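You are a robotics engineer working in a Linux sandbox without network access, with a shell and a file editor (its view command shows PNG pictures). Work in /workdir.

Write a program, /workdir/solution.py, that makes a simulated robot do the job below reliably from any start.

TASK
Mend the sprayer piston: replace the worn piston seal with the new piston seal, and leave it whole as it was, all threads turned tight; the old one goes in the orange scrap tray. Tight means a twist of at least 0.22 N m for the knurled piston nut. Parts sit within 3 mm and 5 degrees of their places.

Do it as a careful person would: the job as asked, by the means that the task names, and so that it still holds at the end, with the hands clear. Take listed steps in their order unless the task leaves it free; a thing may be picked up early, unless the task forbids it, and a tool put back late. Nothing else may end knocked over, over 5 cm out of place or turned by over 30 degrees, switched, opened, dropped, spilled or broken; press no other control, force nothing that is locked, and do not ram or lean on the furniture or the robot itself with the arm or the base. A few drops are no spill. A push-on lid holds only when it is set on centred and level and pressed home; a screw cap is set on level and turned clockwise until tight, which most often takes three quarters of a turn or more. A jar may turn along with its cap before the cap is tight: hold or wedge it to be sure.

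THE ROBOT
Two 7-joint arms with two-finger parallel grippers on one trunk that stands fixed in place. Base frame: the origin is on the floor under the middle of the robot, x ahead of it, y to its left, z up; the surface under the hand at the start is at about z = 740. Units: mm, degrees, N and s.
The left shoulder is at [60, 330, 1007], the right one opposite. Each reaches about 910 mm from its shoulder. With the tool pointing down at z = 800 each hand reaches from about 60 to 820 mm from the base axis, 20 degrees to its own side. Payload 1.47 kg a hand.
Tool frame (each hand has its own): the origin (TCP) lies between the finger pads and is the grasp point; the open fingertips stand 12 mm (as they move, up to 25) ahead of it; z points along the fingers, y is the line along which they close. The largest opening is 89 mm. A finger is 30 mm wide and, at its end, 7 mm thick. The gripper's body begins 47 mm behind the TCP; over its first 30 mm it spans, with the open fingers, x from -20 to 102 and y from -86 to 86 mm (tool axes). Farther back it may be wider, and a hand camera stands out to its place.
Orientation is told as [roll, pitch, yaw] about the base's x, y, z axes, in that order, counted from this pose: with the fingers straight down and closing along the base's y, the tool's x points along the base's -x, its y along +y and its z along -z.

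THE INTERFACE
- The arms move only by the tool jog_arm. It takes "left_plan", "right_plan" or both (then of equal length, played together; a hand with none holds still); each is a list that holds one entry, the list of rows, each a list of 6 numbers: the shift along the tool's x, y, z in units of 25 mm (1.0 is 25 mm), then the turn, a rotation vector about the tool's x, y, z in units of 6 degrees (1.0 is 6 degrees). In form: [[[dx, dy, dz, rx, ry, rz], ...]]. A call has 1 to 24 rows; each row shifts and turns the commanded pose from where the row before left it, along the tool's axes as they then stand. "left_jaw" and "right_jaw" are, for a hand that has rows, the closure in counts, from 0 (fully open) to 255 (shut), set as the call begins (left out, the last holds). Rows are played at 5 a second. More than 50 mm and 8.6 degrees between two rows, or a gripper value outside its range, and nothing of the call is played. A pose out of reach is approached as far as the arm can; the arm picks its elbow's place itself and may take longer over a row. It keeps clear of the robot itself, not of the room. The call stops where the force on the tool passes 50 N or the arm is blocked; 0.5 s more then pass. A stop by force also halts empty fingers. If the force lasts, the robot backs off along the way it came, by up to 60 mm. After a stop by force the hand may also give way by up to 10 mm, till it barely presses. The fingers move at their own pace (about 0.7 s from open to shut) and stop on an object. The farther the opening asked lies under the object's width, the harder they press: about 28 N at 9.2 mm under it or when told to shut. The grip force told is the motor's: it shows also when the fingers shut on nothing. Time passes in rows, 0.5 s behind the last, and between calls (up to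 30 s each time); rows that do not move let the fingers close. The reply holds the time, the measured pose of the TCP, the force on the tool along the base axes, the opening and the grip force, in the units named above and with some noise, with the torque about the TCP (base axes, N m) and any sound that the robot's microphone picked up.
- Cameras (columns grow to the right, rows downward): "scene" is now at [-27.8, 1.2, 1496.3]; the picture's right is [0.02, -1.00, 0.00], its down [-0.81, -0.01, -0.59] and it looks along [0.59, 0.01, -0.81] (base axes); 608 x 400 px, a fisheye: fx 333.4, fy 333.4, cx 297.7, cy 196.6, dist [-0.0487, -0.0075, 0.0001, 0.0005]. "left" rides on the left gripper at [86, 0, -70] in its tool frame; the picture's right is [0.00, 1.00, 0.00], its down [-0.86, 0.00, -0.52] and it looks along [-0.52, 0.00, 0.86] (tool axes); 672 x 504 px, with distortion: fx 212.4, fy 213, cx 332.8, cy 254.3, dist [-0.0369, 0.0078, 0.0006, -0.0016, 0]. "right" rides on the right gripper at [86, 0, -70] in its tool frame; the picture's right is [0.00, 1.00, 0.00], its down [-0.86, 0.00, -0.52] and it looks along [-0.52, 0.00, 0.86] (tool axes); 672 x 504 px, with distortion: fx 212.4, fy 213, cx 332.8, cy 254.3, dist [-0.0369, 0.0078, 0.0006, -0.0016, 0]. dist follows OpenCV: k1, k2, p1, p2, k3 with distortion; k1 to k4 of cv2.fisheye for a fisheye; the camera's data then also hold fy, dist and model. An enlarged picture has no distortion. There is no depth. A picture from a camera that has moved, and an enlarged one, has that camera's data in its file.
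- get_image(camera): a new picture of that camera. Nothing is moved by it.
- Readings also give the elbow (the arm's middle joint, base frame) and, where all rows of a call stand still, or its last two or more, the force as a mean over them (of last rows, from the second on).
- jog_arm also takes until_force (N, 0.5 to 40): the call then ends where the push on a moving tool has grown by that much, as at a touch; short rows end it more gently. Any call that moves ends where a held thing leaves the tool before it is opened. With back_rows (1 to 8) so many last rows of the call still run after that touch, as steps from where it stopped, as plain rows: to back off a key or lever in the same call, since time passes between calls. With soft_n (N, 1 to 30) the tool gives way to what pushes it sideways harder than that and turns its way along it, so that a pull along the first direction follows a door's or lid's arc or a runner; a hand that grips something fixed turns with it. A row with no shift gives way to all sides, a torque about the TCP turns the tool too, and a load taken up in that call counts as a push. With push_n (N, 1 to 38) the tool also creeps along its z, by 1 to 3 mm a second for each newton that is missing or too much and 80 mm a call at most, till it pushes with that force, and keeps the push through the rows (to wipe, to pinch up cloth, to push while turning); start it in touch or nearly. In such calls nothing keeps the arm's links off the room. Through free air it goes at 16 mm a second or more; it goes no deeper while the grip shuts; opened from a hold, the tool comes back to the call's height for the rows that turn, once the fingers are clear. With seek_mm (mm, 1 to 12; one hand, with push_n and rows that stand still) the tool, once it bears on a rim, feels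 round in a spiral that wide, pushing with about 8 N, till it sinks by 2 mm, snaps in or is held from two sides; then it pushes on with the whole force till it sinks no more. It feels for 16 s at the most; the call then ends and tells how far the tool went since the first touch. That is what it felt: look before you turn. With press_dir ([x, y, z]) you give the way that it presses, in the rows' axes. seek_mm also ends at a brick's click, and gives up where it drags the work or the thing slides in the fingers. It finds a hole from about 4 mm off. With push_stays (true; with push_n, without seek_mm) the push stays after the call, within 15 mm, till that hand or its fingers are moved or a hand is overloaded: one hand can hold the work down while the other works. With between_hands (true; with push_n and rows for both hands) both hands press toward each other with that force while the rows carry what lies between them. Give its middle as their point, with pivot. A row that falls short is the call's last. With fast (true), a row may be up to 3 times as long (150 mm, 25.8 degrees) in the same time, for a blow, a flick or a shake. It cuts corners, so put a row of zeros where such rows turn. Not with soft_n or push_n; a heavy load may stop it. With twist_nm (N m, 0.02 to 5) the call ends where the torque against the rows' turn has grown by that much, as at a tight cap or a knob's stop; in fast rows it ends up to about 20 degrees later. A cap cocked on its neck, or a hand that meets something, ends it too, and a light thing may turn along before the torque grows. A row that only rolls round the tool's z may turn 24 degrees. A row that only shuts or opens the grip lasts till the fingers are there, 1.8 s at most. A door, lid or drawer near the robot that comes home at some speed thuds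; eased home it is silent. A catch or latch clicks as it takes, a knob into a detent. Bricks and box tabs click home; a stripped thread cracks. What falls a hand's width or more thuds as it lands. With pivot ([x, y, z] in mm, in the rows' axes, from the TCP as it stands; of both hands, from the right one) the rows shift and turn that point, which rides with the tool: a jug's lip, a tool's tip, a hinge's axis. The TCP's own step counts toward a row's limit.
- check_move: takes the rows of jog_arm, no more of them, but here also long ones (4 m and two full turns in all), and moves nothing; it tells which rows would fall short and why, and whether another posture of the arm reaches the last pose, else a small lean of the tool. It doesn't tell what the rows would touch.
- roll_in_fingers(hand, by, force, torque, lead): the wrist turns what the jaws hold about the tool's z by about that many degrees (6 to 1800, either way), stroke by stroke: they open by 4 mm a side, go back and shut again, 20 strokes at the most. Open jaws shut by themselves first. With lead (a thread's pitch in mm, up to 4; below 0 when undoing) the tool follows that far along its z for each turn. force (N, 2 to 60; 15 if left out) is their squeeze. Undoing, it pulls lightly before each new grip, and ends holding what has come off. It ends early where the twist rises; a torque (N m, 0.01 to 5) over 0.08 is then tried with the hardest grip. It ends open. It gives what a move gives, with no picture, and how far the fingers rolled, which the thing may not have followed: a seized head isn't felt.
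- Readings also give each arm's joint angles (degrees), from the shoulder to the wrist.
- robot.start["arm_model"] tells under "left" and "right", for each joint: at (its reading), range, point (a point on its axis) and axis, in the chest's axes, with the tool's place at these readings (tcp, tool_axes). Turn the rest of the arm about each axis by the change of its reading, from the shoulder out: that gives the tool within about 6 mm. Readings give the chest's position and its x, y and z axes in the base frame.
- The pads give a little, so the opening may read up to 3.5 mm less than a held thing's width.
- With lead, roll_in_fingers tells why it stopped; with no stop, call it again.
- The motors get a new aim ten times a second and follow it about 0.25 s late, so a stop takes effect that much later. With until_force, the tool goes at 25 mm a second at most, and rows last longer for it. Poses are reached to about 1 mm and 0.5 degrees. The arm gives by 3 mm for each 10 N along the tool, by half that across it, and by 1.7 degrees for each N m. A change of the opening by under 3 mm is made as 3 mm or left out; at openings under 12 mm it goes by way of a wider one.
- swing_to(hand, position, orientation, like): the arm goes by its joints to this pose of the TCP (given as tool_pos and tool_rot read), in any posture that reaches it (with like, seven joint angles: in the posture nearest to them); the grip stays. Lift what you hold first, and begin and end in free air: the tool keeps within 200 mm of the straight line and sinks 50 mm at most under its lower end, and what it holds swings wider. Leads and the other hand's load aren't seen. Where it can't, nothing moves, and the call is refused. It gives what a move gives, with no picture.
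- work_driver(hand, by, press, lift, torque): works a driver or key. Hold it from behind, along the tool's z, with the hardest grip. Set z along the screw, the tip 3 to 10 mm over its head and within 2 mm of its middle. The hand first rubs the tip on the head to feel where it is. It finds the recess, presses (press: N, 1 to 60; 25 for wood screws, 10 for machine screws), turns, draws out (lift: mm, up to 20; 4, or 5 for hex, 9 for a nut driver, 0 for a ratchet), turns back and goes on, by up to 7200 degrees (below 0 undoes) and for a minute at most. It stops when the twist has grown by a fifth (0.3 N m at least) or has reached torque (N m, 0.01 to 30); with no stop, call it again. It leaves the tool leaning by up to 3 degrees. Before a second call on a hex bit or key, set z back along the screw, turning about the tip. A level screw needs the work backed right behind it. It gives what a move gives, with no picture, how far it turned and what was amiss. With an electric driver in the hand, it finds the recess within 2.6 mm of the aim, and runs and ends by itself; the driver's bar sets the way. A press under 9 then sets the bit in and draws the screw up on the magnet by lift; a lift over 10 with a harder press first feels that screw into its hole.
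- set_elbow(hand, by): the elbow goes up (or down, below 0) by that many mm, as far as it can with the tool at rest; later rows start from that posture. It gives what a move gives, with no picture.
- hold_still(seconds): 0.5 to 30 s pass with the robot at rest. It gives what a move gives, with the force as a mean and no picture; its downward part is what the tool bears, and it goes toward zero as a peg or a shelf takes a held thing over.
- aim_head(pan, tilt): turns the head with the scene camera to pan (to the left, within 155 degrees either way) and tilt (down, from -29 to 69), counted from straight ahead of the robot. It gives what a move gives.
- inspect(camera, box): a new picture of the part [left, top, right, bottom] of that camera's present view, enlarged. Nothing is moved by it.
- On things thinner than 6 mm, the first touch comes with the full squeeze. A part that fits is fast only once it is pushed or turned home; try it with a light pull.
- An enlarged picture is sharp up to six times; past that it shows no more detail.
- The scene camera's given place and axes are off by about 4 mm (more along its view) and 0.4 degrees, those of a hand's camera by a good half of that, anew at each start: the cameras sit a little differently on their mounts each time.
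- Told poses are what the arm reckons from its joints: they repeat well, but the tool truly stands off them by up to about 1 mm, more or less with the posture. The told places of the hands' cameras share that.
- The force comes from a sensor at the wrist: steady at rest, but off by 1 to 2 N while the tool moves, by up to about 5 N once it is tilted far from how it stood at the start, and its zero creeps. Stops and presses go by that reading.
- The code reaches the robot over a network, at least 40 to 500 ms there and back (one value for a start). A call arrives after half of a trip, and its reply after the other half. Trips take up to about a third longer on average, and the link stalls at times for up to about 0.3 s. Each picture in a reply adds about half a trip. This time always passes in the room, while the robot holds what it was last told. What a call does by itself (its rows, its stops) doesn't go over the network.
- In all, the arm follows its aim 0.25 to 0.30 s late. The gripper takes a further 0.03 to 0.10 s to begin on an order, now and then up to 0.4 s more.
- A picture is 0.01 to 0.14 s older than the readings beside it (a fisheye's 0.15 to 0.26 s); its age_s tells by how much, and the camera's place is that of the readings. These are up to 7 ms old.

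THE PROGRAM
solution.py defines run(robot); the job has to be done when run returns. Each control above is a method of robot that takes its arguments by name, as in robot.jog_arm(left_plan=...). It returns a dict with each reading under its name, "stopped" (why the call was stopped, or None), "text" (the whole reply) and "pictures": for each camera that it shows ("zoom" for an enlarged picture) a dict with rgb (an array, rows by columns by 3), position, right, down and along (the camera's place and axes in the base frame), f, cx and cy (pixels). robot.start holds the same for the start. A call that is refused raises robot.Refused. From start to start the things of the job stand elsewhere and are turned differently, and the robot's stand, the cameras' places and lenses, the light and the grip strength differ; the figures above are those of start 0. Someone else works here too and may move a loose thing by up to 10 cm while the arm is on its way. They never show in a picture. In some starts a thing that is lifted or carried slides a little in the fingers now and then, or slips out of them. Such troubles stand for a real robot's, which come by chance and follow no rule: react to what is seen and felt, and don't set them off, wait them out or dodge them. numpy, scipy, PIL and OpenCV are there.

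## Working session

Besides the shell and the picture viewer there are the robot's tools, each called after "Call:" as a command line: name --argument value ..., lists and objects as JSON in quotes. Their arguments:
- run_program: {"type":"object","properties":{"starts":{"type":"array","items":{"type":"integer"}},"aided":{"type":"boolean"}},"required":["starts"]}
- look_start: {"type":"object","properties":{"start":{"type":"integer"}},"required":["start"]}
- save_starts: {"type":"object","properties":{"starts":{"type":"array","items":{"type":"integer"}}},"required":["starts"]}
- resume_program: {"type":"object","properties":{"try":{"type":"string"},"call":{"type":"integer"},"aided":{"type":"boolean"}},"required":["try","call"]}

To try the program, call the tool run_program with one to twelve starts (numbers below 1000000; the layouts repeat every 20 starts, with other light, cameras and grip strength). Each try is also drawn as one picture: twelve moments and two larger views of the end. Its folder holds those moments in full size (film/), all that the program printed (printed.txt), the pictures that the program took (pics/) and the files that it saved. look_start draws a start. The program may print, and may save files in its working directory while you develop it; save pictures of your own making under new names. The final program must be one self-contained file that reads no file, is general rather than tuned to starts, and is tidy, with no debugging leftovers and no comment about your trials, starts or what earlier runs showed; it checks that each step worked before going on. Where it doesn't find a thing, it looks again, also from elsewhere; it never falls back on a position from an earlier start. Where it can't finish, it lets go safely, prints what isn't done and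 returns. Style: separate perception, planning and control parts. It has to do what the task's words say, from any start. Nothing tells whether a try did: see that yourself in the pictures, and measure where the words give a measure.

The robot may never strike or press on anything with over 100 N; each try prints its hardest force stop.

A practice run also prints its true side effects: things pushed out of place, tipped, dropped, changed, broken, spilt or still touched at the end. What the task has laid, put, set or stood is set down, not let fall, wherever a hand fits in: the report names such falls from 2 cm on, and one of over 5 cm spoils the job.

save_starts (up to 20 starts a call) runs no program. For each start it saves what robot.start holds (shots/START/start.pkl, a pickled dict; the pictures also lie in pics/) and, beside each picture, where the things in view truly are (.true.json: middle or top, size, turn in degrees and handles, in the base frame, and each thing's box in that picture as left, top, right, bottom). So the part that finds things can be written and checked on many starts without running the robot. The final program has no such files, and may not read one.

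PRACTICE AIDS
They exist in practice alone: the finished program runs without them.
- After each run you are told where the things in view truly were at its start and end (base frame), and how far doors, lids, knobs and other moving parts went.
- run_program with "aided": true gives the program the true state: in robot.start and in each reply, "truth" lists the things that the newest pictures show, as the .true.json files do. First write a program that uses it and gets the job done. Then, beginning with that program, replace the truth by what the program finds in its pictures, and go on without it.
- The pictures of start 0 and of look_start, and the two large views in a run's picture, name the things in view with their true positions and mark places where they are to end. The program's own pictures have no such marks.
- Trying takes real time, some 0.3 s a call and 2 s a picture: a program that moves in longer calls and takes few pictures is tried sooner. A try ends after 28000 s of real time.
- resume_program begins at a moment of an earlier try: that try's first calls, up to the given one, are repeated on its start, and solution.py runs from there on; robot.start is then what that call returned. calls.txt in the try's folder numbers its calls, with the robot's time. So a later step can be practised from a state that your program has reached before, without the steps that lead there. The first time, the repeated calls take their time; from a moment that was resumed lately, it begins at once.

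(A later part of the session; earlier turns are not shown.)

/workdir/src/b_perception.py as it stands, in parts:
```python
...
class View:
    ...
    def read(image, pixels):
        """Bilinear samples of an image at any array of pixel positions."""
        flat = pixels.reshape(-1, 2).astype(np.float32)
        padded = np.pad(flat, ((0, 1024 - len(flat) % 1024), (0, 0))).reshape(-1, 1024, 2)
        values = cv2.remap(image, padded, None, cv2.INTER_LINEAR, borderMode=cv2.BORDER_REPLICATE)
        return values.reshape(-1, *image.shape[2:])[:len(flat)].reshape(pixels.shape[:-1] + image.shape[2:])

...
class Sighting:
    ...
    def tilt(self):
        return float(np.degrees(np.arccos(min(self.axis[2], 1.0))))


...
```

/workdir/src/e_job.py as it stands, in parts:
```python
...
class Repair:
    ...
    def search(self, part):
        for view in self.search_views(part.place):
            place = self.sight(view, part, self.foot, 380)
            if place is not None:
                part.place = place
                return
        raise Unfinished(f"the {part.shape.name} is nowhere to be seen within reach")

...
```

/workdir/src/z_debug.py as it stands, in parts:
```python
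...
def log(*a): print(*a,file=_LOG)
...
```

Call:
run_program --starts '[60,61,64,75,78,47,49,62,63,65,66,71]' --aided true

```text
start 60: the program ran to its end; ended at 513 s after 258 calls; force stops 0; side effects: none; picture: runs/013_start60/film.png
truly, at the start (base frame, mm): new piston seal middle [328.0, 33.0, 747.0], turned -145.0 degrees; blue packing ring middle [490.0, 70.0, 821.0], turned -90.0 degrees; leather packing ring middle [490.0, 70.0, 832.0], turned -90.0 degrees; blue packing ring middle [490.0, 70.0, 843.0], turned -90.0 degrees; brass gland middle [490.0, 70.0, 855.0], turned -90.0 degrees; knurled piston nut middle [490.0, 70.0, 875.0], turned -90.0 degrees; worn piston seal middle [490.0, 70.0, 809.0], turned -90.0 degrees; scrap top [495.0, -100.0, 744.0], turned 176.0 degrees; leaflet middle [751.0, 176.0, 873.0], turned -88.0 degrees; orange scrap tray middle [495.0, -100.0, 752.0], turned 176.0 degrees; arm cover middle [380.0, 456.0, 757.0], turned -90.0 degrees
truly, at the end (base frame, mm): new piston seal middle [490.0, 70.0, 809.0], turned -127.0 degrees; blue packing ring middle [490.0, 70.0, 821.0], turned -92.0 degrees; leather packing ring middle [490.0, 70.0, 832.0], turned -93.0 degrees; blue packing ring middle [490.0, 70.0, 843.0], turned -93.0 degrees; brass gland middle [490.0, 70.0, 855.0], turned -93.0 degrees; knurled piston nut middle [490.0, 70.0, 875.0], turned 131.0 degrees; worn piston seal middle [492.0, -102.0, 751.0], turned -76.0 degrees; scrap top [495.0, -100.0, 744.0], turned 176.0 degrees; arm cover middle [380.0, 456.0, 757.0], turned -90.0 degrees; door buffer middle [330.0, 485.0, 752.0], turned -90.0 degrees; hinge damper middle [377.0, 514.0, 762.0], turned -90.0 degrees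; white sample box inner wall middle [425.0, -440.0, 741.0], turned to 0.0 degrees (shut 90.0, open 0.0); white sample box right front ear middle [320.0, -491.0, 741.0], turned to -0.0 degrees (shut 90.0, open 0.0); flange cover middle [427.0, 485.0, 755.0], turned -90.0 degrees; white sample box wall top middle [425.0, -466.0, 741.0], turned to -0.0 degrees (shut 90.0, open 0.0); white sample box front wall middle [425.0, -493.0, 741.0], turned to -0.0 degrees (shut 90.0, open 0.0)
truly, parts that move: white sample box inner wall turns from 90 (shut) to 0 (open) degrees: 0 at the start, 0 to 0 on the way, 0 at the end; white sample box right front ear turns from 90 (shut) to 0 (open) degrees: -0 at the start, -0 to -0 on the way, -0 at the end; white sample box wall top turns from 90 (shut) to 0 (open) degrees: -0 at the start, -0 to -0 on the way, -0 at the end; white sample box front wall turns from 90 (shut) to 0 (open) degrees: -0 at the start, -0 to -0 on the way, -0 at the end; white sample box right side turns from 90 (shut) to 0 (open) degrees: 0 at the start, 0 to 0 on the way, 0 at the end; white sample box left front ear turns from 90 (shut) to 0 (open) degrees: -0 at the start, -0 to -0 on the way, -0 at the end
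The nut has borne a twist of 0.44 N m.
The piston is whole on its new seal, the nut is tight and the worn seal is in the scrap tray.

start 61: the program ran to its end; ended at 652 s after 302 calls; force stops 0; side effects: none; picture: runs/013_start61/film.png
truly, at the start (base frame, mm): new piston seal middle [541.0, 1.0, 747.0], turned -131.0 degrees; blue packing ring middle [540.0, 120.0, 821.0], turned -90.0 degrees; leather packing ring middle [540.0, 120.0, 832.0], turned -90.0 degrees; blue packing ring middle [540.0, 120.0, 843.0], turned -90.0 degrees; brass gland middle [540.0, 120.0, 855.0], turned -90.0 degrees; knurled piston nut middle [540.0, 120.0, 875.0], turned -90.0 degrees; worn piston seal middle [540.0, 120.0, 809.0], turned -90.0 degrees; scrap top [616.0, -138.0, 744.0], turned 171.0 degrees; leaflet middle [694.0, 206.0, 873.0], turned -87.0 degrees
truly, at the end (base frame, mm): new piston seal middle [540.0, 120.0, 809.0], turned -116.0 degrees; blue packing ring middle [540.0, 120.0, 821.0], turned -89.0 degrees; leather packing ring middle [540.0, 120.0, 832.0], turned -89.0 degrees; blue packing ring middle [540.0, 120.0, 843.0], turned -75.0 degrees; brass gland middle [540.0, 120.0, 855.0], turned -89.0 degrees; knurled piston nut middle [540.0, 120.0, 875.0], turned 138.0 degrees; worn piston seal middle [615.0, -147.0, 751.0], turned 176.0 degrees; scrap top [616.0, -138.0, 744.0], turned 171.0 degrees; white sample box right front ear middle [370.0, -441.0, 741.0], turned to -0.0 degrees (shut 90.0, open 0.0); white sample box inner wall middle [475.0, -390.0, 741.0], turned to 0.0 degrees (shut 90.0, open 0.0); arm cover middle [430.0, 506.0, 757.0], turned -90.0 degrees; white sample box wall top middle [475.0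, -416.0, 741.0], turned to -0.0 degrees (shut 90.0, open 0.0); door buffer middle [380.0, 535.0, 752.0], turned -90.0 degrees; white sample box front wall middle [475.0, -443.0, 741.0], turned to -0.0 degrees (shut 90.0, open 0.0); white sample box right side middle [370.0, -548.0, 741.0], turned to 0.0 degrees (shut 90.0, open 0.0); hinge damper middle [427.0, 564.0, 762.0], turned -90.0 degrees
truly, parts that move: white sample box right front ear turns from 90 (shut) to 0 (open) degrees: -0 at the start, -0 to -0 on the way, -0 at the end; white sample box inner wall turns from 90 (shut) to 0 (open) degrees: 0 at the start, 0 to 0 on the way, 0 at the end; white sample box wall top turns from 90 (shut) to 0 (open) degrees: -0 at the start, -0 to -0 on the way, -0 at the end; white sample box front wall turns from 90 (shut) to 0 (open) degrees: -0 at the start, -0 to -0 on the way, -0 at the end; white sample box right side turns from 90 (shut) to 0 (open) degrees: 0 at the start, 0 to 0 on the way, 0 at the end; white sample box left front ear turns from 90 (shut) to 0 (open) degrees: -0 at the start, -0 to -0 on the way, -0 at the end
The nut has borne a twist of 0.45 N m.
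The piston is whole on its new seal, the nut is tight and the worn seal is in the scrap tray.

start 64: the program ran to its end; ended at 574 s after 271 calls; force stops 0; side effects: none; picture: runs/013_start64/film.png
truly, at the start (base frame, mm): new piston seal middle [640.0, -2.0, 747.0], turned 136.0 degrees; blue packing ring middle [540.0, 20.0, 821.0], turned -90.0 degrees; leather packing ring middle [540.0, 20.0, 832.0], turned -90.0 degrees; blue packing ring middle [540.0, 20.0, 843.0], turned -90.0 degrees; brass gland middle [540.0, 20.0, 855.0], turned -90.0 degrees; knurled piston nut middle [540.0, 20.0, 875.0], turned -90.0 degrees; worn piston seal middle [540.0, 20.0, 809.0], turned -90.0 degrees; scrap top [568.0, -156.0, 744.0], turned 69.0 degrees; arm cover middle [430.0, 406.0, 757.0], turned -90.0 degrees
truly, at the end (base frame, mm): new piston seal middle [540.0, 20.0, 809.0], turned 133.0 degrees; blue packing ring middle [540.0, 20.0, 821.0], turned -91.0 degrees; leather packing ring middle [540.0, 20.0, 832.0], turned -98.0 degrees; blue packing ring middle [540.0, 20.0, 843.0], turned -91.0 degrees; brass gland middle [540.0, 20.0, 855.0], turned -91.0 degrees; knurled piston nut middle [540.0, 20.0, 875.0], turned 128.0 degrees; worn piston seal middle [558.0, -149.0, 751.0], turned -142.0 degrees; scrap top [568.0, -156.0, 744.0], turned 69.0 degrees; door buffer middle [380.0, 435.0, 752.0], turned -90.0 degrees; arm cover middle [430.0, 406.0, 757.0], turned -90.0 degrees; hinge damper middle [427.0, 464.0, 762.0], turned -90.0 degrees; flange cover middle [477.0, 435.0, 755.0], turned -90.0 degrees; fittings board middle [505.0, 435.0, 752.0], turned -90.0 degrees; white sample box right front ear middle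 [370.0, -541.0, 741.0], turned to -0.0 degrees (shut 90.0, open 0.0); white sample box inner wall middle [475.0, -490.0, 741.0], turned to 0.0 degrees (shut 90.0, open 0.0); white sample box wall top middle [475.0, -516.0, 741.0], turned to -0.0 degrees (shut 90.0, open 0.0)
truly, parts that move: white sample box right front ear turns from 90 (shut) to 0 (open) degrees: -0 at the start, -0 to -0 on the way, -0 at the end; white sample box inner wall turns from 90 (shut) to 0 (open) degrees: 0 at the start, 0 to 0 on the way, 0 at the end; white sample box wall top turns from 90 (shut) to 0 (open) degrees: -0 at the start, -0 to -0 on the way, -0 at the end; white sample box front wall turns from 90 (shut) to 0 (open) degrees: -0 at the start, -0 to -0 on the way, -0 at the end; white sample box left front ear turns from 90 (shut) to 0 (open) degrees: -0 at the start, -0 to -0 on the way, -0 at the end
The nut has borne a twist of 0.42 N m.
The piston is whole on its new seal, the nut is tight and the worn seal is in the scrap tray.

start 75: the program ran to its end; ended at 641 s after 312 calls; force stops 0; side effects: none; picture: runs/013_start75/film.png
truly, at the start (base frame, mm): new piston seal middle [698.0, 108.0, 747.0], turned 6.0 degrees; blue packing ring middle [590.0, 120.0, 821.0], turned -90.0 degrees; leather packing ring middle [590.0, 120.0, 832.0], turned -90.0 degrees; blue packing ring middle [590.0, 120.0, 843.0], turned -90.0 degrees; brass gland middle [590.0, 120.0, 855.0], turned -90.0 degrees; knurled piston nut middle [590.0, 120.0, 875.0], turned -90.0 degrees; worn piston seal middle [590.0, 120.0, 809.0], turned -90.0 degrees; scrap top [543.0, -65.0, 744.0], turned -79.0 degrees; orange scrap tray middle [543.0,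 -65.0, 752.0], turned -79.0 degrees
truly, at the end (base frame, mm): new piston seal middle [590.0, 121.0, 809.0], turned 4.0 degrees; blue packing ring middle [590.0, 120.0, 821.0], turned -87.0 degrees; leather packing ring middle [590.0, 120.0, 832.0], turned -87.0 degrees; blue packing ring middle [590.0, 120.0, 843.0], turned -87.0 degrees; brass gland middle [590.0, 120.0, 855.0], turned -86.0 degrees; knurled piston nut middle [590.0, 120.0, 875.0], turned 140.0 degrees; worn piston seal middle [541.0, -66.0, 751.0], turned -100.0 degrees; scrap top [543.0, -65.0, 744.0], turned -79.0 degrees; white sample box right front ear middle [420.0, -441.0, 741.0], turned to -0.0 degrees (shut 90.0, open 0.0); door buffer middle [430.0, 535.0, 752.0], turned -90.0 degrees; arm cover middle [480.0, 506.0, 757.0], turned -90.0 degrees; white sample box inner wall middle [525.0, -389.0, 741.0], turned to 0.0 degrees (shut 90.0, open 0.0); white sample box wall top middle [525.0, -416.0, 741.0], turned to -0.0 degrees (shut 90.0, open 0.0); white sample box front wall middle [525.0, -443.0, 741.0], turned to -0.0 degrees (shut 90.0, open 0.0); white sample box right side middle [420.0, -548.0, 741.0], turned to 0.0 degrees (shut 90.0, open 0.0); hinge damper middle [477.0, 564.0, 762.0], turned -90.0 degrees
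truly, parts that move: white sample box right front ear turns from 90 (shut) to 0 (open) degrees: -0 at the start, -0 to -0 on the way, -0 at the end; white sample box inner wall turns from 90 (shut) to 0 (open) degrees: 0 at the start, 0 to 0 on the way, 0 at the end; white sample box wall top turns from 90 (shut) to 0 (open) degrees: -0 at the start, -0 to -0 on the way, -0 at the end; white sample box front wall turns from 90 (shut) to 0 (open) degrees: -0 at the start, -0 to -0 on the way, -0 at the end; white sample box right side turns from 90 (shut) to 0 (open) degrees: 0 at the start, 0 to 0 on the way, 0 at the end; white sample box left front ear turns from 90 (shut) to 0 (open) degrees: -0 at the start, -0 to -0 on the way, -0 at the end
The nut has borne a twist of 0.39 N m.
The piston is whole on its new seal, the nut is tight and the worn seal is in the scrap tray.

start 78: the program ran to its end; ended at 662 s after 312 calls; force stops 0; side effects: none; picture: runs/013_start78/film.png
truly, at the start (base frame, mm): new piston seal middle [580.0, -201.0, 747.0], turned 62.0 degrees; blue packing ring middle [690.0, 70.0, 821.0], turned -90.0 degrees; leather packing ring middle [690.0, 70.0, 832.0], turned -90.0 degrees; blue packing ring middle [690.0, 70.0, 843.0], turned -90.0 degrees; brass gland middle [690.0, 70.0, 855.0], turned -90.0 degrees; knurled piston nut middle [690.0, 70.0, 875.0], turned -90.0 degrees; worn piston seal middle [690.0, 70.0, 809.0], turned -90.0 degrees; scrap top [736.0, -143.0, 744.0], turned -123.0 degrees
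truly, at the end (base frame, mm): new piston seal middle [690.0, 70.0, 809.0], turned 103.0 degrees; blue packing ring middle [690.0, 70.0, 821.0], turned -88.0 degrees; leather packing ring middle [690.0, 70.0, 832.0], turned -89.0 degrees; blue packing ring middle [690.0, 70.0, 843.0], turned -88.0 degrees; brass gland middle [690.0, 70.0, 855.0], turned -88.0 degrees; knurled piston nut middle [690.0, 70.0, 875.0], turned 139.0 degrees; worn piston seal middle [726.0, -147.0, 751.0], turned -119.0 degrees; scrap top [736.0, -143.0, 744.0], turned -123.0 degrees; door buffer middle [530.0, 485.0, 752.0], turned -90.0 degrees; white sample box right front ear middle [520.0, -491.0, 741.0], turned to -0.0 degrees (shut 90.0, open 0.0)
truly, parts that move: white sample box right front ear turns from 90 (shut) to 0 (open) degrees: -0 at the start, -0 to -0 on the way, -0 at the end; white sample box inner wall turns from 90 (shut) to 0 (open) degrees: 0 at the start, 0 to 0 on the way, 0 at the end; white sample box wall top turns from 90 (shut) to 0 (open) degrees: -0 at the start, -0 to -0 on the way, -0 at the end; white sample box left front ear turns from 90 (shut) to 0 (open) degrees: -0 at the start, -0 to -0 on the way, -0 at the end; white sample box front wall turns from 90 (shut) to 0 (open) degrees: -0 at the start, -0 to -0 on the way, -0 at the end
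The nut has borne a twist of 0.44 N m.
The piston is whole on its new seal, the nut is tight and the worn seal is in the scrap tray.

start 47: the program ran to its end; ended at 683 s after 309 calls; force stops 0; side effects: none; picture: runs/013_start47/film.png
truly, at the start (base frame, mm): new piston seal middle [412.0, 7.0, 747.0], turned -158.0 degrees; blue packing ring middle [540.0, -30.0, 821.0], turned -90.0 degrees; leather packing ring middle [540.0, -30.0, 832.0], turned -90.0 degrees; blue packing ring middle [540.0, -30.0, 843.0], turned -90.0 degrees; brass gland middle [540.0, -30.0, 855.0], turned -90.0 degrees; knurled piston nut middle [540.0, -30.0, 875.0], turned -90.0 degrees; worn piston seal middle [540.0, -30.0, 809.0], turned -90.0 degrees; scrap top [524.0, -185.0, 744.0], turned 24.0 degrees; orange scrap tray middle [524.0, -185.0, 752.0], turned 24.0 degrees; arm cover middle [430.0, 356.0, 757.0], turned -90.0 degrees
truly, at the end (base frame, mm): new piston seal middle [540.0, -30.0, 809.0], turned -135.0 degrees; blue packing ring middle [540.0, -30.0, 821.0], turned -93.0 degrees; leather packing ring middle [540.0, -29.0, 832.0], turned -96.0 degrees; blue packing ring middle [540.0, -30.0, 843.0], turned -95.0 degrees; brass gland middle [540.0, -30.0, 855.0], turned -92.0 degrees; knurled piston nut middle [540.0, -30.0, 875.0], turned -78.0 degrees; worn piston seal middle [519.0, -184.0, 751.0], turned -37.0 degrees; scrap top [524.0, -185.0, 744.0], turned 24.0 degrees; door buffer middle [380.0, 385.0, 752.0], turned -90.0 degrees; arm cover middle [430.0, 356.0, 757.0], turned -90.0 degrees; hinge damper middle [427.0, 414.0, 762.0], turned -90.0 degrees; flange cover middle [477.0, 385.0, 755.0], turned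 -90.0 degrees; fittings board middle [505.0, 385.0, 752.0], turned -90.0 degrees; yellow taped hinge middle [585.0, 385.0, 766.0], turned -90.0 degrees; orange scrap tray middle [524.0, -185.0, 752.0], turned 24.0 degrees; white sample box inner wall middle [475.0, -539.0, 741.0], turned to 0.0 degrees (shut 90.0, open 0.0)
truly, parts that move: white sample box inner wall turns from 90 (shut) to 0 (open) degrees: 0 at the start, 0 to 0 on the way, 0 at the end; white sample box right front ear turns from 90 (shut) to 0 (open) degrees: -0 at the start, -0 to -0 on the way, -0 at the end; white sample box wall top turns from 90 (shut) to 0 (open) degrees: -0 at the start, -0 to -0 on the way, -0 at the end; white sample box left front ear turns from 90 (shut) to 0 (open) degrees: -0 at the start, -0 to -0 on the way, -0 at the end; white sample box front wall turns from 90 (shut) to 0 (open) degrees: -0 at the start, -0 to -0 on the way, -0 at the end
The nut has borne a twist of 0.50 N m.
The piston is whole on its new seal, the nut is tight and the worn seal is in the scrap tray.

start 49: the program ran to its end; ended at 620 s after 284 calls; force stops 0; side effects: none; picture: runs/013_start49/film.png
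truly, at the start (base frame, mm): new piston seal middle [491.0, -51.0, 747.0], turned 125.0 degrees; blue packing ring middle [640.0, 70.0, 821.0], turned -90.0 degrees; leather packing ring middle [640.0, 70.0, 832.0], turned -90.0 degrees; blue packing ring middle [640.0, 70.0, 843.0], turned -90.0 degrees; brass gland middle [640.0, 70.0, 855.0], turned -90.0 degrees; knurled piston nut middle [640.0, 70.0, 875.0], turned -90.0 degrees; worn piston seal middle [640.0, 70.0, 809.0], turned -90.0 degrees; scrap top [505.0, -188.0, 744.0], turned -6.0 degrees; green cupboard door middle [575.0, 770.0, 761.0], turned -90.0 degrees; hinge damper middle [527.0, 514.0, 762.0], turned -90.0 degrees; door buffer middle [480.0, 485.0, 752.0], turned -90.0 degrees; orange scrap tray middle [505.0, -188.0, 752.0], turned -6.0 degrees; flange cover middle [577.0, 485.0, 755.0], turned -90.0 degrees; arm cover middle [530.0, 456.0, 757.0], turned -90.0 degrees; fittings board middle [605.0, 485.0, 752.0], turned -90.0 degrees; yellow taped hinge middle [685.0, 485.0, 766.0], turned -90.0 degrees
truly, at the end (base frame, mm): new piston seal middle [640.0, 70.0, 809.0], turned 143.0 degrees; blue packing ring middle [640.0, 70.0, 821.0], turned -89.0 degrees; leather packing ring middle [640.0, 70.0, 832.0], turned -89.0 degrees; blue packing ring middle [640.0, 70.0, 843.0], turned -90.0 degrees; brass gland middle [640.0, 70.0, 855.0], turned -89.0 degrees; knurled piston nut middle [640.0, 70.0, 875.0], turned 139.0 degrees; worn piston seal middle [502.0, -190.0, 751.0], turned -80.0 degrees; scrap top [505.0, -188.0, 744.0], turned -6.0 degrees; door buffer middle [480.0, 485.0, 752.0], turned -90.0 degrees; white sample box right front ear middle [470.0, -491.0, 741.0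], turned to -0.0 degrees (shut 90.0, open 0.0); arm cover middle [530.0, 456.0, 757.0], turned -90.0 degrees; orange scrap tray middle [505.0, -188.0, 752.0], turned -6.0 degrees; hinge damper middle [527.0, 514.0, 762.0], turned -90.0 degrees
truly, parts that move: white sample box right front ear turns from 90 (shut) to 0 (open) degrees: -0 at the start, -0 to -0 on the way, -0 at the end; white sample box inner wall turns from 90 (shut) to 0 (open) degrees: 0 at the start, 0 to 0 on the way, 0 at the end; white sample box wall top turns from 90 (shut) to 0 (open) degrees: -0 at the start, -0 to -0 on the way, -0 at the end; white sample box front wall turns from 90 (shut) to 0 (open) degrees: -0 at the start, -0 to -0 on the way, -0 at the end; white sample box left front ear turns from 90 (shut) to 0 (open) degrees: -0 at the start, -0 to -0 on the way, -0 at the end; white sample box right side turns from 90 (shut) to 0 (open) degrees: 0 at the start, 0 to 0 on the way, 0 at the end
The nut has borne a twist of 0.42 N m.
The piston is whole on its new seal, the nut is tight and the worn seal is in the scrap tray.

start 62: the program ran to its end; ended at 638 s after 272 calls; force stops 0; side effects: none; picture: runs/013_start62/film.png
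truly, at the start (base frame, mm): new piston seal middle [381.0, 50.0, 747.0], turned 87.0 degrees; blue packing ring middle [490.0, 70.0, 821.0], turned -90.0 degrees; leather packing ring middle [490.0, 70.0, 832.0], turned -90.0 degrees; blue packing ring middle [490.0, 70.0, 843.0], turned -90.0 degrees; brass gland middle [490.0, 70.0, 855.0], turned -90.0 degrees; knurled piston nut middle [490.0, 70.0, 875.0], turned -90.0 degrees; worn piston seal middle [490.0, 70.0, 809.0], turned -90.0 degrees; scrap top [438.0, -102.0, 744.0], turned -96.0 degrees; orange scrap tray middle [438.0, -102.0, 752.0], turned -96.0 degrees; arm cover middle [380.0, 456.0, 757.0], turned -90.0 degrees; flange cover middle [427.0, 485.0, 755.0], turned -90.0 degrees; yellow taped hinge middle [535.0, 485.0, 766.0], turned -90.0 degrees; door buffer middle [330.0, 485.0, 752.0], turned -90.0 degrees; fittings board middle [455.0, 485.0, 752.0], turned -90.0 degrees; hinge damper middle [377.0, 514.0, 762.0], turned -90.0 degrees
truly, at the end (base frame, mm): new piston seal middle [490.0, 70.0, 809.0], turned 95.0 degrees; blue packing ring middle [490.0, 70.0, 821.0], turned -124.0 degrees; leather packing ring middle [490.0, 70.0, 832.0], turned -90.0 degrees; blue packing ring middle [490.0, 70.0, 843.0], turned -91.0 degrees; brass gland middle [490.0, 70.0, 855.0], turned -91.0 degrees; knurled piston nut middle [490.0, 70.0, 875.0], turned 130.0 degrees; worn piston seal middle [439.0, -102.0, 751.0], turned -128.0 degrees; scrap top [438.0, -102.0, 744.0], turned -96.0 degrees; arm cover middle [380.0, 456.0, 757.0], turned -90.0 degrees; door buffer middle [330.0, 485.0, 752.0], turned -90.0 degrees; hinge damper middle [377.0, 514.0, 762.0], turned -90.0 degrees; white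 sample box inner wall middle [425.0, -439.0, 741.0], turned to 0.0 degrees (shut 90.0, open 0.0); white sample box right front ear middle [320.0, -491.0, 741.0], turned to -0.0 degrees (shut 90.0, open 0.0); flange cover middle [427.0, 485.0, 755.0], turned -90.0 degrees; white sample box wall top middle [425.0, -466.0, 741.0], turned to -0.0 degrees (shut 90.0, open 0.0); white sample box front wall middle [425.0, -493.0, 741.0], turned to -0.0 degrees (shut 90.0, open 0.0)
truly, parts that move: white sample box inner wall turns from 90 (shut) to 0 (open) degrees: 0 at the start, 0 to 0 on the way, 0 at the end; white sample box right front ear turns from 90 (shut) to 0 (open) degrees: -0 at the start, -0 to -0 on the way, -0 at the end; white sample box wall top turns from 90 (shut) to 0 (open) degrees: -0 at the start, -0 to -0 on the way, -0 at the end; white sample box front wall turns from 90 (shut) to 0 (open) degrees: -0 at the start, -0 to -0 on the way, -0 at the end; white sample box right side turns from 90 (shut) to 0 (open) degrees: 0 at the start, 0 to 0 on the way, 0 at the end; white sample box left front ear turns from 90 (shut) to 0 (open) degrees: -0 at the start, -0 to -0 on the way, -0 at the end
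The nut has borne a twist of 0.44 N m.
The piston is whole on its new seal, the nut is tight and the worn seal is in the scrap tray.

start 63: the program ran to its end; ended at 600 s after 277 calls; force stops 0; side effects: none; picture: runs/013_start63/film.png
truly, at the start (base frame, mm): new piston seal middle [400.0, 58.0, 747.0], turned 62.0 degrees; blue packing ring middle [540.0, 170.0, 821.0], turned -90.0 degrees; leather packing ring middle [540.0, 170.0, 832.0], turned -90.0 degrees; blue packing ring middle [540.0, 170.0, 843.0], turned -90.0 degrees; brass gland middle [540.0, 170.0, 855.0], turned -90.0 degrees; knurled piston nut middle [540.0, 170.0, 875.0], turned -90.0 degrees; worn piston seal middle [540.0, 170.0, 809.0], turned -90.0 degrees; scrap top [539.0, -18.0, 744.0], turned 1.0 degrees; orange scrap tray middle [539.0, -18.0, 752.0], turned 1.0 degrees; white sample box inner wall middle [475.0, -340.0, 741.0], turned to 0.0 degrees (shut 90.0, open 0.0)
truly, at the end (base frame, mm): new piston seal middle [540.0, 170.0, 809.0], turned 82.0 degrees; blue packing ring middle [540.0, 170.0, 821.0], turned -88.0 degrees; leather packing ring middle [540.0, 170.0, 832.0], turned -65.0 degrees; blue packing ring middle [540.0, 170.0, 843.0], turned -83.0 degrees; brass gland middle [540.0, 170.0, 855.0], turned -87.0 degrees; knurled piston nut middle [540.0, 170.0, 875.0], turned 136.0 degrees; worn piston seal middle [538.0, -20.0, 751.0], turned -82.0 degrees; scrap top [539.0, -18.0, 744.0], turned 1.0 degrees; white sample box right front ear middle [370.0, -391.0, 741.0], turned to -0.0 degrees (shut 90.0, open 0.0); white sample box inner wall middle [475.0, -340.0, 741.0], turned to 0.0 degrees (shut 90.0, open 0.0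); white sample box wall top middle [475.0, -366.0, 741.0], turned to -0.0 degrees (shut 90.0, open 0.0); white sample box front wall middle [475.0, -393.0, 741.0], turned to -0.0 degrees (shut 90.0, open 0.0); white sample box right side middle [370.0, -498.0, 741.0], turned to 0.0 degrees (shut 90.0, open 0.0); arm cover middle [430.0, 556.0, 757.0], turned -90.0 degrees; white sample box middle [475.0, -498.0, 741.0], turned -180.0 degrees; door buffer middle [380.0, 585.0, 752.0], turned -90.0 degrees
truly, parts that move: white sample box inner wall turns from 90 (shut) to 0 (open) degrees: 0 at the start, 0 to 0 on the way, 0 at the end; white sample box right front ear turns from 90 (shut) to 0 (open) degrees: -0 at the start, -0 to -0 on the way, -0 at the end; white sample box wall top turns from 90 (shut) to 0 (open) degrees: -0 at the start, -0 to -0 on the way, -0 at the end; white sample box front wall turns from 90 (shut) to 0 (open) degrees: -0 at the start, -0 to -0 on the way, -0 at the end; white sample box right side turns from 90 (shut) to 0 (open) degrees: 0 at the start, 0 to 0 on the way, 0 at the end; white sample box left front ear turns from 90 (shut) to 0 (open) degrees: -0 at the start, -0 to -0 on the way, -0 at the end
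The nut has borne a twist of 0.50 N m.
The piston is whole on its new seal, the nut is tight and the worn seal is in the scrap tray.

start 65: the program ran to its end; ended at 544 s after 268 calls; force stops 0; side effects: none; picture: runs/013_start65/film.png
truly, at the start (base frame, mm): new piston seal middle [371.0, -20.0, 747.0], turned -96.0 degrees; blue packing ring middle [440.0, 120.0, 821.0], turned -90.0 degrees; leather packing ring middle [440.0, 120.0, 832.0], turned -90.0 degrees; blue packing ring middle [440.0, 120.0, 843.0], turned -90.0 degrees; brass gland middle [440.0, 120.0, 855.0], turned -90.0 degrees; knurled piston nut middle [440.0, 120.0, 875.0], turned -90.0 degrees; worn piston seal middle [440.0, 120.0, 809.0], turned -90.0 degrees; scrap top [502.0, -79.0, 744.0], turned -172.0 degrees; orange scrap tray middle [502.0, -79.0, 752.0], turned -172.0 degrees; leaflet middle [665.0, 201.0, 873.0], turned -89.0 degrees; white sample box inner wall middle [375.0, -390.0, 741.0], turned to 0.0 degrees (shut 90.0, open 0.0)
truly, at the end (base frame, mm): new piston seal middle [440.0, 120.0, 809.0], turned -77.0 degrees; blue packing ring middle [440.0, 120.0, 821.0], turned -91.0 degrees; leather packing ring middle [440.0, 120.0, 832.0], turned -91.0 degrees; blue packing ring middle [440.0, 120.0, 843.0], turned -92.0 degrees; brass gland middle [440.0, 120.0, 855.0], turned -94.0 degrees; knurled piston nut middle [440.0, 120.0, 875.0], turned 134.0 degrees; worn piston seal middle [502.0, -78.0, 751.0], turned -44.0 degrees; scrap top [502.0, -79.0, 744.0], turned -172.0 degrees; white sample box inner wall middle [375.0, -390.0, 741.0], turned to 0.0 degrees (shut 90.0, open 0.0); white sample box wall top middle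 [375.0, -416.0, 741.0], turned to -0.0 degrees (shut 90.0, open 0.0); white sample box right front ear middle [270.0, -441.0, 741.0], turned to -0.0 degrees (shut 90.0, open 0.0); white sample box front wall middle [375.0, -443.0, 741.0], turned to -0.0 degrees (shut 90.0, open 0.0); arm cover middle [330.0, 506.0, 757.0], turned -90.0 degrees; door buffer middle [280.0, 535.0, 752.0], turned -90.0 degrees; flange cover middle [377.0, 535.0, 755.0], turned -90.0 degrees; hinge damper middle [327.0, 564.0, 762.0], turned -90.0 degrees
truly, parts that move: white sample box inner wall turns from 90 (shut) to 0 (open) degrees: 0 at the start, 0 to 0 on the way, 0 at the end; white sample box wall top turns from 90 (shut) to 0 (open) degrees: -0 at the start, -0 to -0 on the way, -0 at the end; white sample box right front ear turns from 90 (shut) to 0 (open) degrees: -0 at the start, -0 to -0 on the way, -0 at the end; white sample box front wall turns from 90 (shut) to 0 (open) degrees: -0 at the start, -0 to -0 on the way, -0 at the end; white sample box left front ear turns from 90 (shut) to 0 (open) degrees: -0 at the start, -0 to -0 on the way, -0 at the end; white sample box right side turns from 90 (shut) to 0 (open) degrees: 0 at the start, 0 to 0 on the way, 0 at the end
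The nut has borne a twist of 0.45 N m.
The piston is whole on its new seal, the nut is tight and the worn seal is in the scrap tray.

start 66: the program ran to its end; ended at 638 s after 267 calls; force stops 0; side effects: none; picture: runs/013_start66/film.png
truly, at the start (base frame, mm): new piston seal middle [596.0, -111.0, 747.0], turned -32.0 degrees; blue packing ring middle [640.0, 120.0, 821.0], turned -90.0 degrees; leather packing ring middle [640.0, 120.0, 832.0], turned -90.0 degrees; blue packing ring middle [640.0, 120.0, 843.0], turned -90.0 degrees; brass gland middle [640.0, 120.0, 855.0], turned -90.0 degrees; knurled piston nut middle [640.0, 120.0, 875.0], turned -90.0 degrees; worn piston seal middle [640.0, 120.0, 809.0], turned -90.0 degrees; scrap top [497.0, 57.0, 744.0], turned 50.0 degrees; orange scrap tray middle [497.0, 57.0, 752.0], turned 50.0 degrees
truly, at the end (base frame, mm): new piston seal middle [640.0, 120.0, 809.0], turned -12.0 degrees; blue packing ring middle [640.0, 120.0, 821.0], turned -87.0 degrees; leather packing ring middle [640.0, 120.0, 832.0], turned -88.0 degrees; blue packing ring middle [640.0, 120.0, 843.0], turned -89.0 degrees; brass gland middle [640.0, 120.0, 855.0], turned -94.0 degrees; knurled piston nut middle [640.0, 120.0, 875.0], turned 53.0 degrees; worn piston seal middle [495.0, 57.0, 751.0], turned -32.0 degrees; scrap top [497.0, 57.0, 744.0], turned 50.0 degrees; white sample box right front ear middle [470.0, -441.0, 741.0], turned to -0.0 degrees (shut 90.0, open 0.0); door buffer middle [480.0, 535.0, 752.0], turned -90.0 degrees; arm cover middle [530.0, 506.0, 757.0], turned -90.0 degrees; white sample box right side middle [470.0, -548.0, 741.0], turned to 0.0 degrees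 (shut 90.0, open 0.0); white sample box inner wall middle [575.0, -389.0, 741.0], turned to 0.0 degrees (shut 90.0, open 0.0)
truly, parts that move: white sample box right front ear turns from 90 (shut) to 0 (open) degrees: -0 at the start, -0 to -0 on the way, -0 at the end; white sample box right side turns from 90 (shut) to 0 (open) degrees: 0 at the start, 0 to 0 on the way, 0 at the end; white sample box inner wall turns from 90 (shut) to 0 (open) degrees: 0 at the start, 0 to 0 on the way, 0 at the end; white sample box wall top turns from 90 (shut) to 0 (open) degrees: -0 at the start, -0 to -0 on the way, -0 at the end; white sample box front wall turns from 90 (shut) to 0 (open) degrees: -0 at the start, -0 to -0 on the way, -0 at the end; white sample box left front ear turns from 90 (shut) to 0 (open) degrees: -0 at the start, -0 to -0 on the way, -0 at the end
The nut has borne a twist of 0.50 N m.
The piston is whole on its new seal, the nut is tight and the worn seal is in the scrap tray.

start 71: the program ran to its end; ended at 709 s after 277 calls; force stops 0; side effects: none; picture: runs/013_start71/film.png
truly, at the start (base frame, mm): new piston seal middle [502.0, 24.0, 747.0], turned -116.0 degrees; blue packing ring middle [640.0, 20.0, 821.0], turned -90.0 degrees; leather packing ring middle [640.0, 20.0, 832.0], turned -90.0 degrees; blue packing ring middle [640.0, 20.0, 843.0], turned -90.0 degrees; brass gland middle [640.0, 20.0, 855.0], turned -90.0 degrees; knurled piston nut middle [640.0, 20.0, 875.0], turned -90.0 degrees; worn piston seal middle [640.0, 20.0, 809.0], turned -90.0 degrees; scrap top [681.0, -143.0, 744.0], turned -95.0 degrees
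truly, at the end (base frame, mm): new piston seal middle [640.0, 20.0, 809.0], turned -109.0 degrees; blue packing ring middle [640.0, 20.0, 821.0], turned -91.0 degrees; leather packing ring middle [640.0, 20.0, 832.0], turned -92.0 degrees; blue packing ring middle [640.0, 20.0, 843.0], turned -91.0 degrees; brass gland middle [640.0, 20.0, 855.0], turned -91.0 degrees; knurled piston nut middle [640.0, 20.0, 875.0], turned 133.0 degrees; worn piston seal middle [682.0, -145.0, 751.0], turned -103.0 degrees; scrap top [681.0, -143.0, 744.0], turned -95.0 degrees; door buffer middle [480.0, 435.0, 752.0], turned -90.0 degrees; arm cover middle [530.0, 406.0, 757.0], turned -90.0 degrees; hinge damper middle [527.0, 464.0, 762.0], turned -90.0 degrees; white sample box right front ear middle [470.0, -541.0, 741.0], turned to -0.0 degrees (shut 90.0, open 0.0); flange cover middle [577.0, 435.0, 755.0], turned -90.0 degrees
truly, parts that move: white sample box right front ear turns from 90 (shut) to 0 (open) degrees: -0 at the start, -0 to -0 on the way, -0 at the end; white sample box inner wall turns from 90 (shut) to 0 (open) degrees: 0 at the start, 0 to 0 on the way, 0 at the end; white sample box wall top turns from 90 (shut) to 0 (open) degrees: -0 at the start, -0 to -0 on the way, -0 at the end; white sample box front wall turns from 90 (shut) to 0 (open) degrees: -0 at the start, -0 to -0 on the way, -0 at the end; white sample box left front ear turns from 90 (shut) to 0 (open) degrees: -0 at the start, -0 to -0 on the way, -0 at the end
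The nut has borne a twist of 0.43 N m.
The piston is whole on its new seal, the nut is tight and the worn seal is in the scrap tray.
```

```bash
cd /workdir && mkdir -p bak && cp -r src bak/src_013 && cat > digest.py <<'E'
import sys,glob,re,numpy as np
for d in sorted(glob.glob('runs/%s_*'%sys.argv[1])):
    L=open(d+'/log.txt').read().split('\n'); ev=[]
    F=0;j=[];off=[];pk=0
    for l in L:
        m=re.search(r' F \[(.*?)\].* j (-?\d+) (-?\d+)',l)
        if m: 
            f=np.linalg.norm(eval(m[1])); j.append((int(m[2]),int(m[3])))
            if f>F: F=f; Fl=' '.join(l.split()[:3:2])
        if 'left the tool' in l or 'thud' in l or 'crack' in l or 'REFUSED' in l or 'seek=' in l or 'blocked' in l or 'short' in l or 'out of reach' in l: ev.append(re.sub(r'; the commanded pose is now the measured one','',l)[:250])
        if 'find_dropped/release' in l and 'left the tool' not in ''.join(ev[-1:]): ev.append(l[:200])
        if '>> look_at_load' in l: 
            o=eval(re.search(r'\[.*?\]',l)[0]); e=re.search(r' e(\S+) .*tilt([\d.]+)',l); off.append('%.0f/%.0f/%s/%.0f'%(o[0],o[2],e[1][2:],float(e[2])))
    n=lambda s:sum(s in l for l in L)
    j=np.array(j); foot=[l for l in L if 'measure_piston (True' in l]
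    print(d[5:],'maxF %.0f'%F,Fl,'j1',j[:,0].min(),j[:,0].max(),'j7',j[:,1].min(),j[:,1].max(),'looks',n('pick/look'),'search',n('search_views/look')+n('search_views/head'),'parks',n('is_bare'),'bad',n('is_bare False'),'wring',n('>> wring'),re.findall(r'feel_nut_top ([\d.]+)$','\n'.join(L),re.M),np.round(eval(re.search(r'\[.*\]',foot[0])[0]),1)[:2] if foot else None)
    if len(sys.argv)>2: print('    ',*off)
    for e in ev: print('     !',e)
E
python3 digest.py 013 v
```

```text
013_start47 maxF 9 187 fit/slide_on j1 5 64 j7 -135 127 looks 9 search 1 parks 5 bad 0 wring 1 ['889.1', '889.1'] [540.1 -30.3]
     -4/30/93/1 0/26/87/0 1/26/84/1 -1/28/87/0 1/31/73/2 -3/32/89/0 -4/27/85/0 -2/26/85/1 -2/26/87/0 -3/27/93/0 -1/27/81/0
     ! 35 106.0 take/take_off/move l [539.9, -30.0, 929.9] [0.1, -0.1, -81.8] F [-0.1, 0.0, 0.1] Tz 0.0 w 24.3 0.0 j 62 125 stopped in row 1 (left hand): the held thing left the tool
     ! 187 439.0 fit/slide_on l [537.7, -32.1, 851.2] [0.6, -0.7, 35.3] F [6.7, 4.0, 5.1] Tz 0.02 w 43.5 27.5 j 34 -105 push=10 seek=4  the left tool went since the first touch: [-0.2, -0.4, -2.3]
     ! 202 475.1 fit/slide_on l [538.6, -31.1, 863.2] [0.3, -0.5, 34.0] F [-0.8, 0.3, 0.6] Tz 0.02 w 43.2 26.6 j 32 -106 push=10 seek=4 stopped in row 4 (left hand): it sank and bears again, or is held from two sides; the commanded pose is now th the left t
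     ! 223 510.8 travel/move l [511.2, 103.4, 928.8] [0.0, 0.2, 43.3] F [-0.4, 0.0, -0.4] Tz 0.0 w 25.3 0.1 j 22 -110 stopped in row 5 (left hand): the held thing left the tool
013_start49 maxF 7 30 take_off/unscrew/comes_along j1 -29 53 j7 -134 138 looks 8 search 1 parks 6 bad 0 wring 1 ['890.4', '890.2'] [640.   69.9]
     -1/33/91/0 0/27/83/0 0/27/78/0 1/27/87/1 2/30/63/1 -2/31/90/0 -2/27/84/0 -2/21/78/0 -2/27/81/0 -1/27/83/0 -2/27/93/0 -2/27/82/0
     ! 38 118.9 park/travel/move l [507.5, 97.8, 929.2] [0.0, 0.0, 42.7] F [0.1, -0.6, 0.2] Tz 0.0 w 24.4 0.0 j 35 -111 stopped in row 8 (left hand): the held thing left the tool heard: thud
013_start60 maxF 8 29 take_off/unscrew/comes_along j1 11 52 j7 -134 134 looks 6 search 0 parks 5 bad 0 wring 1 ['889.3', '889.2'] [490.4  69.3]
     -4/32/93/0 0/27/86/1 0/27/86/1 1/27/84/1 1/31/68/1 -3/33/89/1 -3/26/86/0 -2/27/85/0 -3/26/83/0 -4/27/88/0 -2/26/70/0
013_start61 maxF 8 186 slide_on/feel j1 -1 60 j7 -135 134 looks 9 search 5 parks 8 bad 0 wring 1 ['889.3', '889.3'] [540.4 120.3]
     -1/28/96/1 -0/27/87/1 0/27/80/1 -1/27/86/0 1/31/63/1 -3/31/95/1 -2/27/86/0 -2/28/85/1 -2/28/90/1 -2/27/96/0 -2/27/82/1
     ! 40 117.9 park/lay_down/feel l [408.2, 148.6, 789.3] [0.3, -0.1, 42.3] F [-0.5, 0.3, 0.4] Tz 0.0 w 24.8 0.1 j 52 -113 until=5.0 stopped in row 9 (left hand): the held thing left the tool
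013_start62 maxF 8 147 fit/slide_on j1 14 57 j7 -143 134 looks 8 search 0 parks 5 bad 0 wring 1 ['888.7', '888.9'] [489.4  70.7]
     -5/32/95/0 -0/27/88/0 -0/26/87/0 0/27/87/0 1/33/70/1 -2/32/93/0 -3/27/88/0 -4/27/90/0 -2/27/88/0 -3/27/93/0 -2/27/85/0
     ! 147 367.7 fit/slide_on l [486.6, 68.7, 841.5] [0.0, -1.3, 40.3] F [-0.2, -0.5, 8.3] Tz 0.03 w 42.5 24.8 j 41 -109 push=10 seek=4  the left tool went since the first touch: [-0.7, -0.2, -1.1]
013_start63 maxF 18 178 fit/slide_on j1 13 63 j7 -138 132 looks 7 search 1 parks 6 bad 0 wring 1 ['889.0', '888.9'] [540.2 169. ]
     -2/27/90/1 0/26/86/0 1/26/88/1 0/27/87/0 0/32/68/0 -2/31/87/1 -2/27/87/1 -1/26/86/0 -1/26/88/1 -1/27/89/0 -1/27/79/1
     ! 80 191.2 park/lay_down/feel l [347.6, 134.1, 784.5] [-0.1, -0.1, 35.6] F [0.0, -0.3, 0.1] Tz 0.01 w 32.4 0.1 j 56 -109 until=5.0 stopped in row 9 (left hand): the held thing left the tool
     ! 178 397.7 fit/slide_on l [537.6, 168.3, 863.4] [-0.5, -1.1, 50.0] F [15.2, -8.8, 4.0] Tz -0.02 w 42.9 25.0 j 40 -115 push=10 seek=4  the left tool went since the first touch: [-1.3, 0.3, -0.5]
     ! 210 457.9 fit/start_nut l [539.5, 170.1, 898.1] [0.1, -0.3, -63.8] F [0.4, -0.3, -1.8] Tz -0.01 w 36.3 28.1 j 61 125 push=6 seek=3 stopped in row 4 (left hand): it sank and bears again, or is held from two sides; the commanded pose is now th the left
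013_start64 maxF 6 36 take_off/unscrew/comes_along j1 -8 49 j7 -143 134 looks 8 search 3 parks 5 bad 0 wring 1 ['888.7', '888.5'] [539.7  19.8]
     -5/31/92/0 1/27/87/0 0/26/86/0 -1/27/86/0 2/30/71/2 -3/32/90/0 -3/27/86/0 -2/26/83/0 -2/28/84/0 -4/27/93/1 -2/26/80/0
013_start65 maxF 6 207 start_nut/comes_along j1 9 52 j7 -136 136 looks 6 search 0 parks 5 bad 0 wring 1 ['889.4', '889.3'] [439.2 119.9]
     -1/29/91/1 -1/27/85/0 0/27/85/0 0/28/84/0 1/31/71/1 -3/32/91/0 -3/26/87/0 -2/26/84/0 -2/26/85/0 -2/27/91/1 -2/27/78/0
     ! 49 131.5 take/take_off/feel l [439.2, 119.7, 911.7] [0.5, 0.1, 40.6] F [0.0, -0.1, 0.1] Tz 0.0 w 32.5 0.0 j 40 -110 until=25 stopped in row 7 (left hand): the held thing left the tool
013_start66 maxF 7 127 slide_on/feel j1 2 52 j7 -135 123 looks 6 search 0 parks 5 bad 0 wring 1 ['889.4', '889.4'] [641.3 121.3]
     -1/28/91/1 0/26/85/0 -0/28/84/1 -0/27/85/0 0/32/67/0 -2/32/85/0 -2/25/86/0 -2/27/85/0 -2/26/86/1 -3/27/88/1 -1/28/78/0
     ! 157 396.0 fit/slide_on l [639.1, 118.9, 852.5] [0.2, -0.8, 48.9] F [0.1, 0.4, 0.4] Tz 0.0 w 42.9 24.5 j 20 -110 push=10 seek=4 stopped in row 4 (left hand): it sank and bears again, or is held from two sides; the commanded pose is now th the left too
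     ! 198 480.3 fit/start_nut l [640.6, 119.9, 899.2] [0.1, 0.0, -64.8] F [-0.1, 0.5, 0.3] Tz 0.01 w 35.7 28.5 j 46 122 push=6 seek=3 stopped in row 4 (left hand): it sank and bears again, or is held from two sides; the commanded pose is now th the left to
013_start71 maxF 6 158 slide_on/feel j1 6 51 j7 -132 124 looks 7 search 1 parks 6 bad 0 wring 1 ['889.4', '889.7'] [640.   19.8]
     -4/29/90/1 -0/27/84/1 1/27/83/0 -0/27/84/0 1/31/66/1 -3/33/93/1 -3/27/87/1 -2/26/86/0 -2/26/86/0 -3/27/94/0 -2/27/81/0
013_start75 maxF 7 176 slide_on/feel j1 13 57 j7 -134 124 looks 8 search 0 parks 7 bad 0 wring 1 ['889.7', '889.7'] [589.2 120.9]
     -6/30/96/0 -0/28/89/0 -0/27/83/1 -0/27/89/0 1/31/66/1 -2/31/94/0 -2/26/87/0 -2/24/82/1 -2/21/90/0 -1/22/88/0 -2/27/87/0 -3/28/94/0 -1/27/84/1
     ! 50 133.8 take/take_off/feel l [590.1, 121.1, 911.6] [-0.1, 0.3, 48.5] F [0.2, 0.1, 0.1] Tz -0.01 w 32.4 0.0 j 39 -116 until=25 stopped in row 8 (left hand): the held thing left the tool
     ! 97 222.3 take/take_off/feel l [589.4, 121.0, 882.4] [-0.4, 0.0, 48.4] F [0.4, -0.2, -0.2] Tz -0.01 w 32.8 0.0 j 36 -116 until=25 stopped in row 8 (left hand): the held thing left the tool
     ! 120 267.5 take/take_off/feel l [589.4, 120.7, 878.7] [0.4, -0.1, 48.5] F [0.1, 0.1, -0.2] Tz 0.0 w 32.8 0.0 j 35 -115 until=25 stopped in row 11 (left hand): the held thing left the tool
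013_start78 maxF 10 203 fit/slide_on j1 -4 42 j7 -134 128 looks 11 search 0 parks 8 bad 0 wring 1 ['889.1', '889.2'] [690.7  70.1]
     -4/31/93/0 1/28/88/1 0/27/80/0 -1/27/91/1 1/31/68/1 -2/32/91/1 -3/27/92/1 -2/27/84/1 -3/27/92/0 -2/31/93/1 -2/27/93/0 -1/26/83/0
     ! 203 442.4 fit/slide_on l [688.1, 68.4, 864.1] [-0.2, -0.8, 47.4] F [8.0, -1.0, 5.8] Tz -0.02 w 42.4 24.5 j 18 -106 push=10 seek=4  the left tool went since the first touch: [-0.9, 0.1, -0.9]
```

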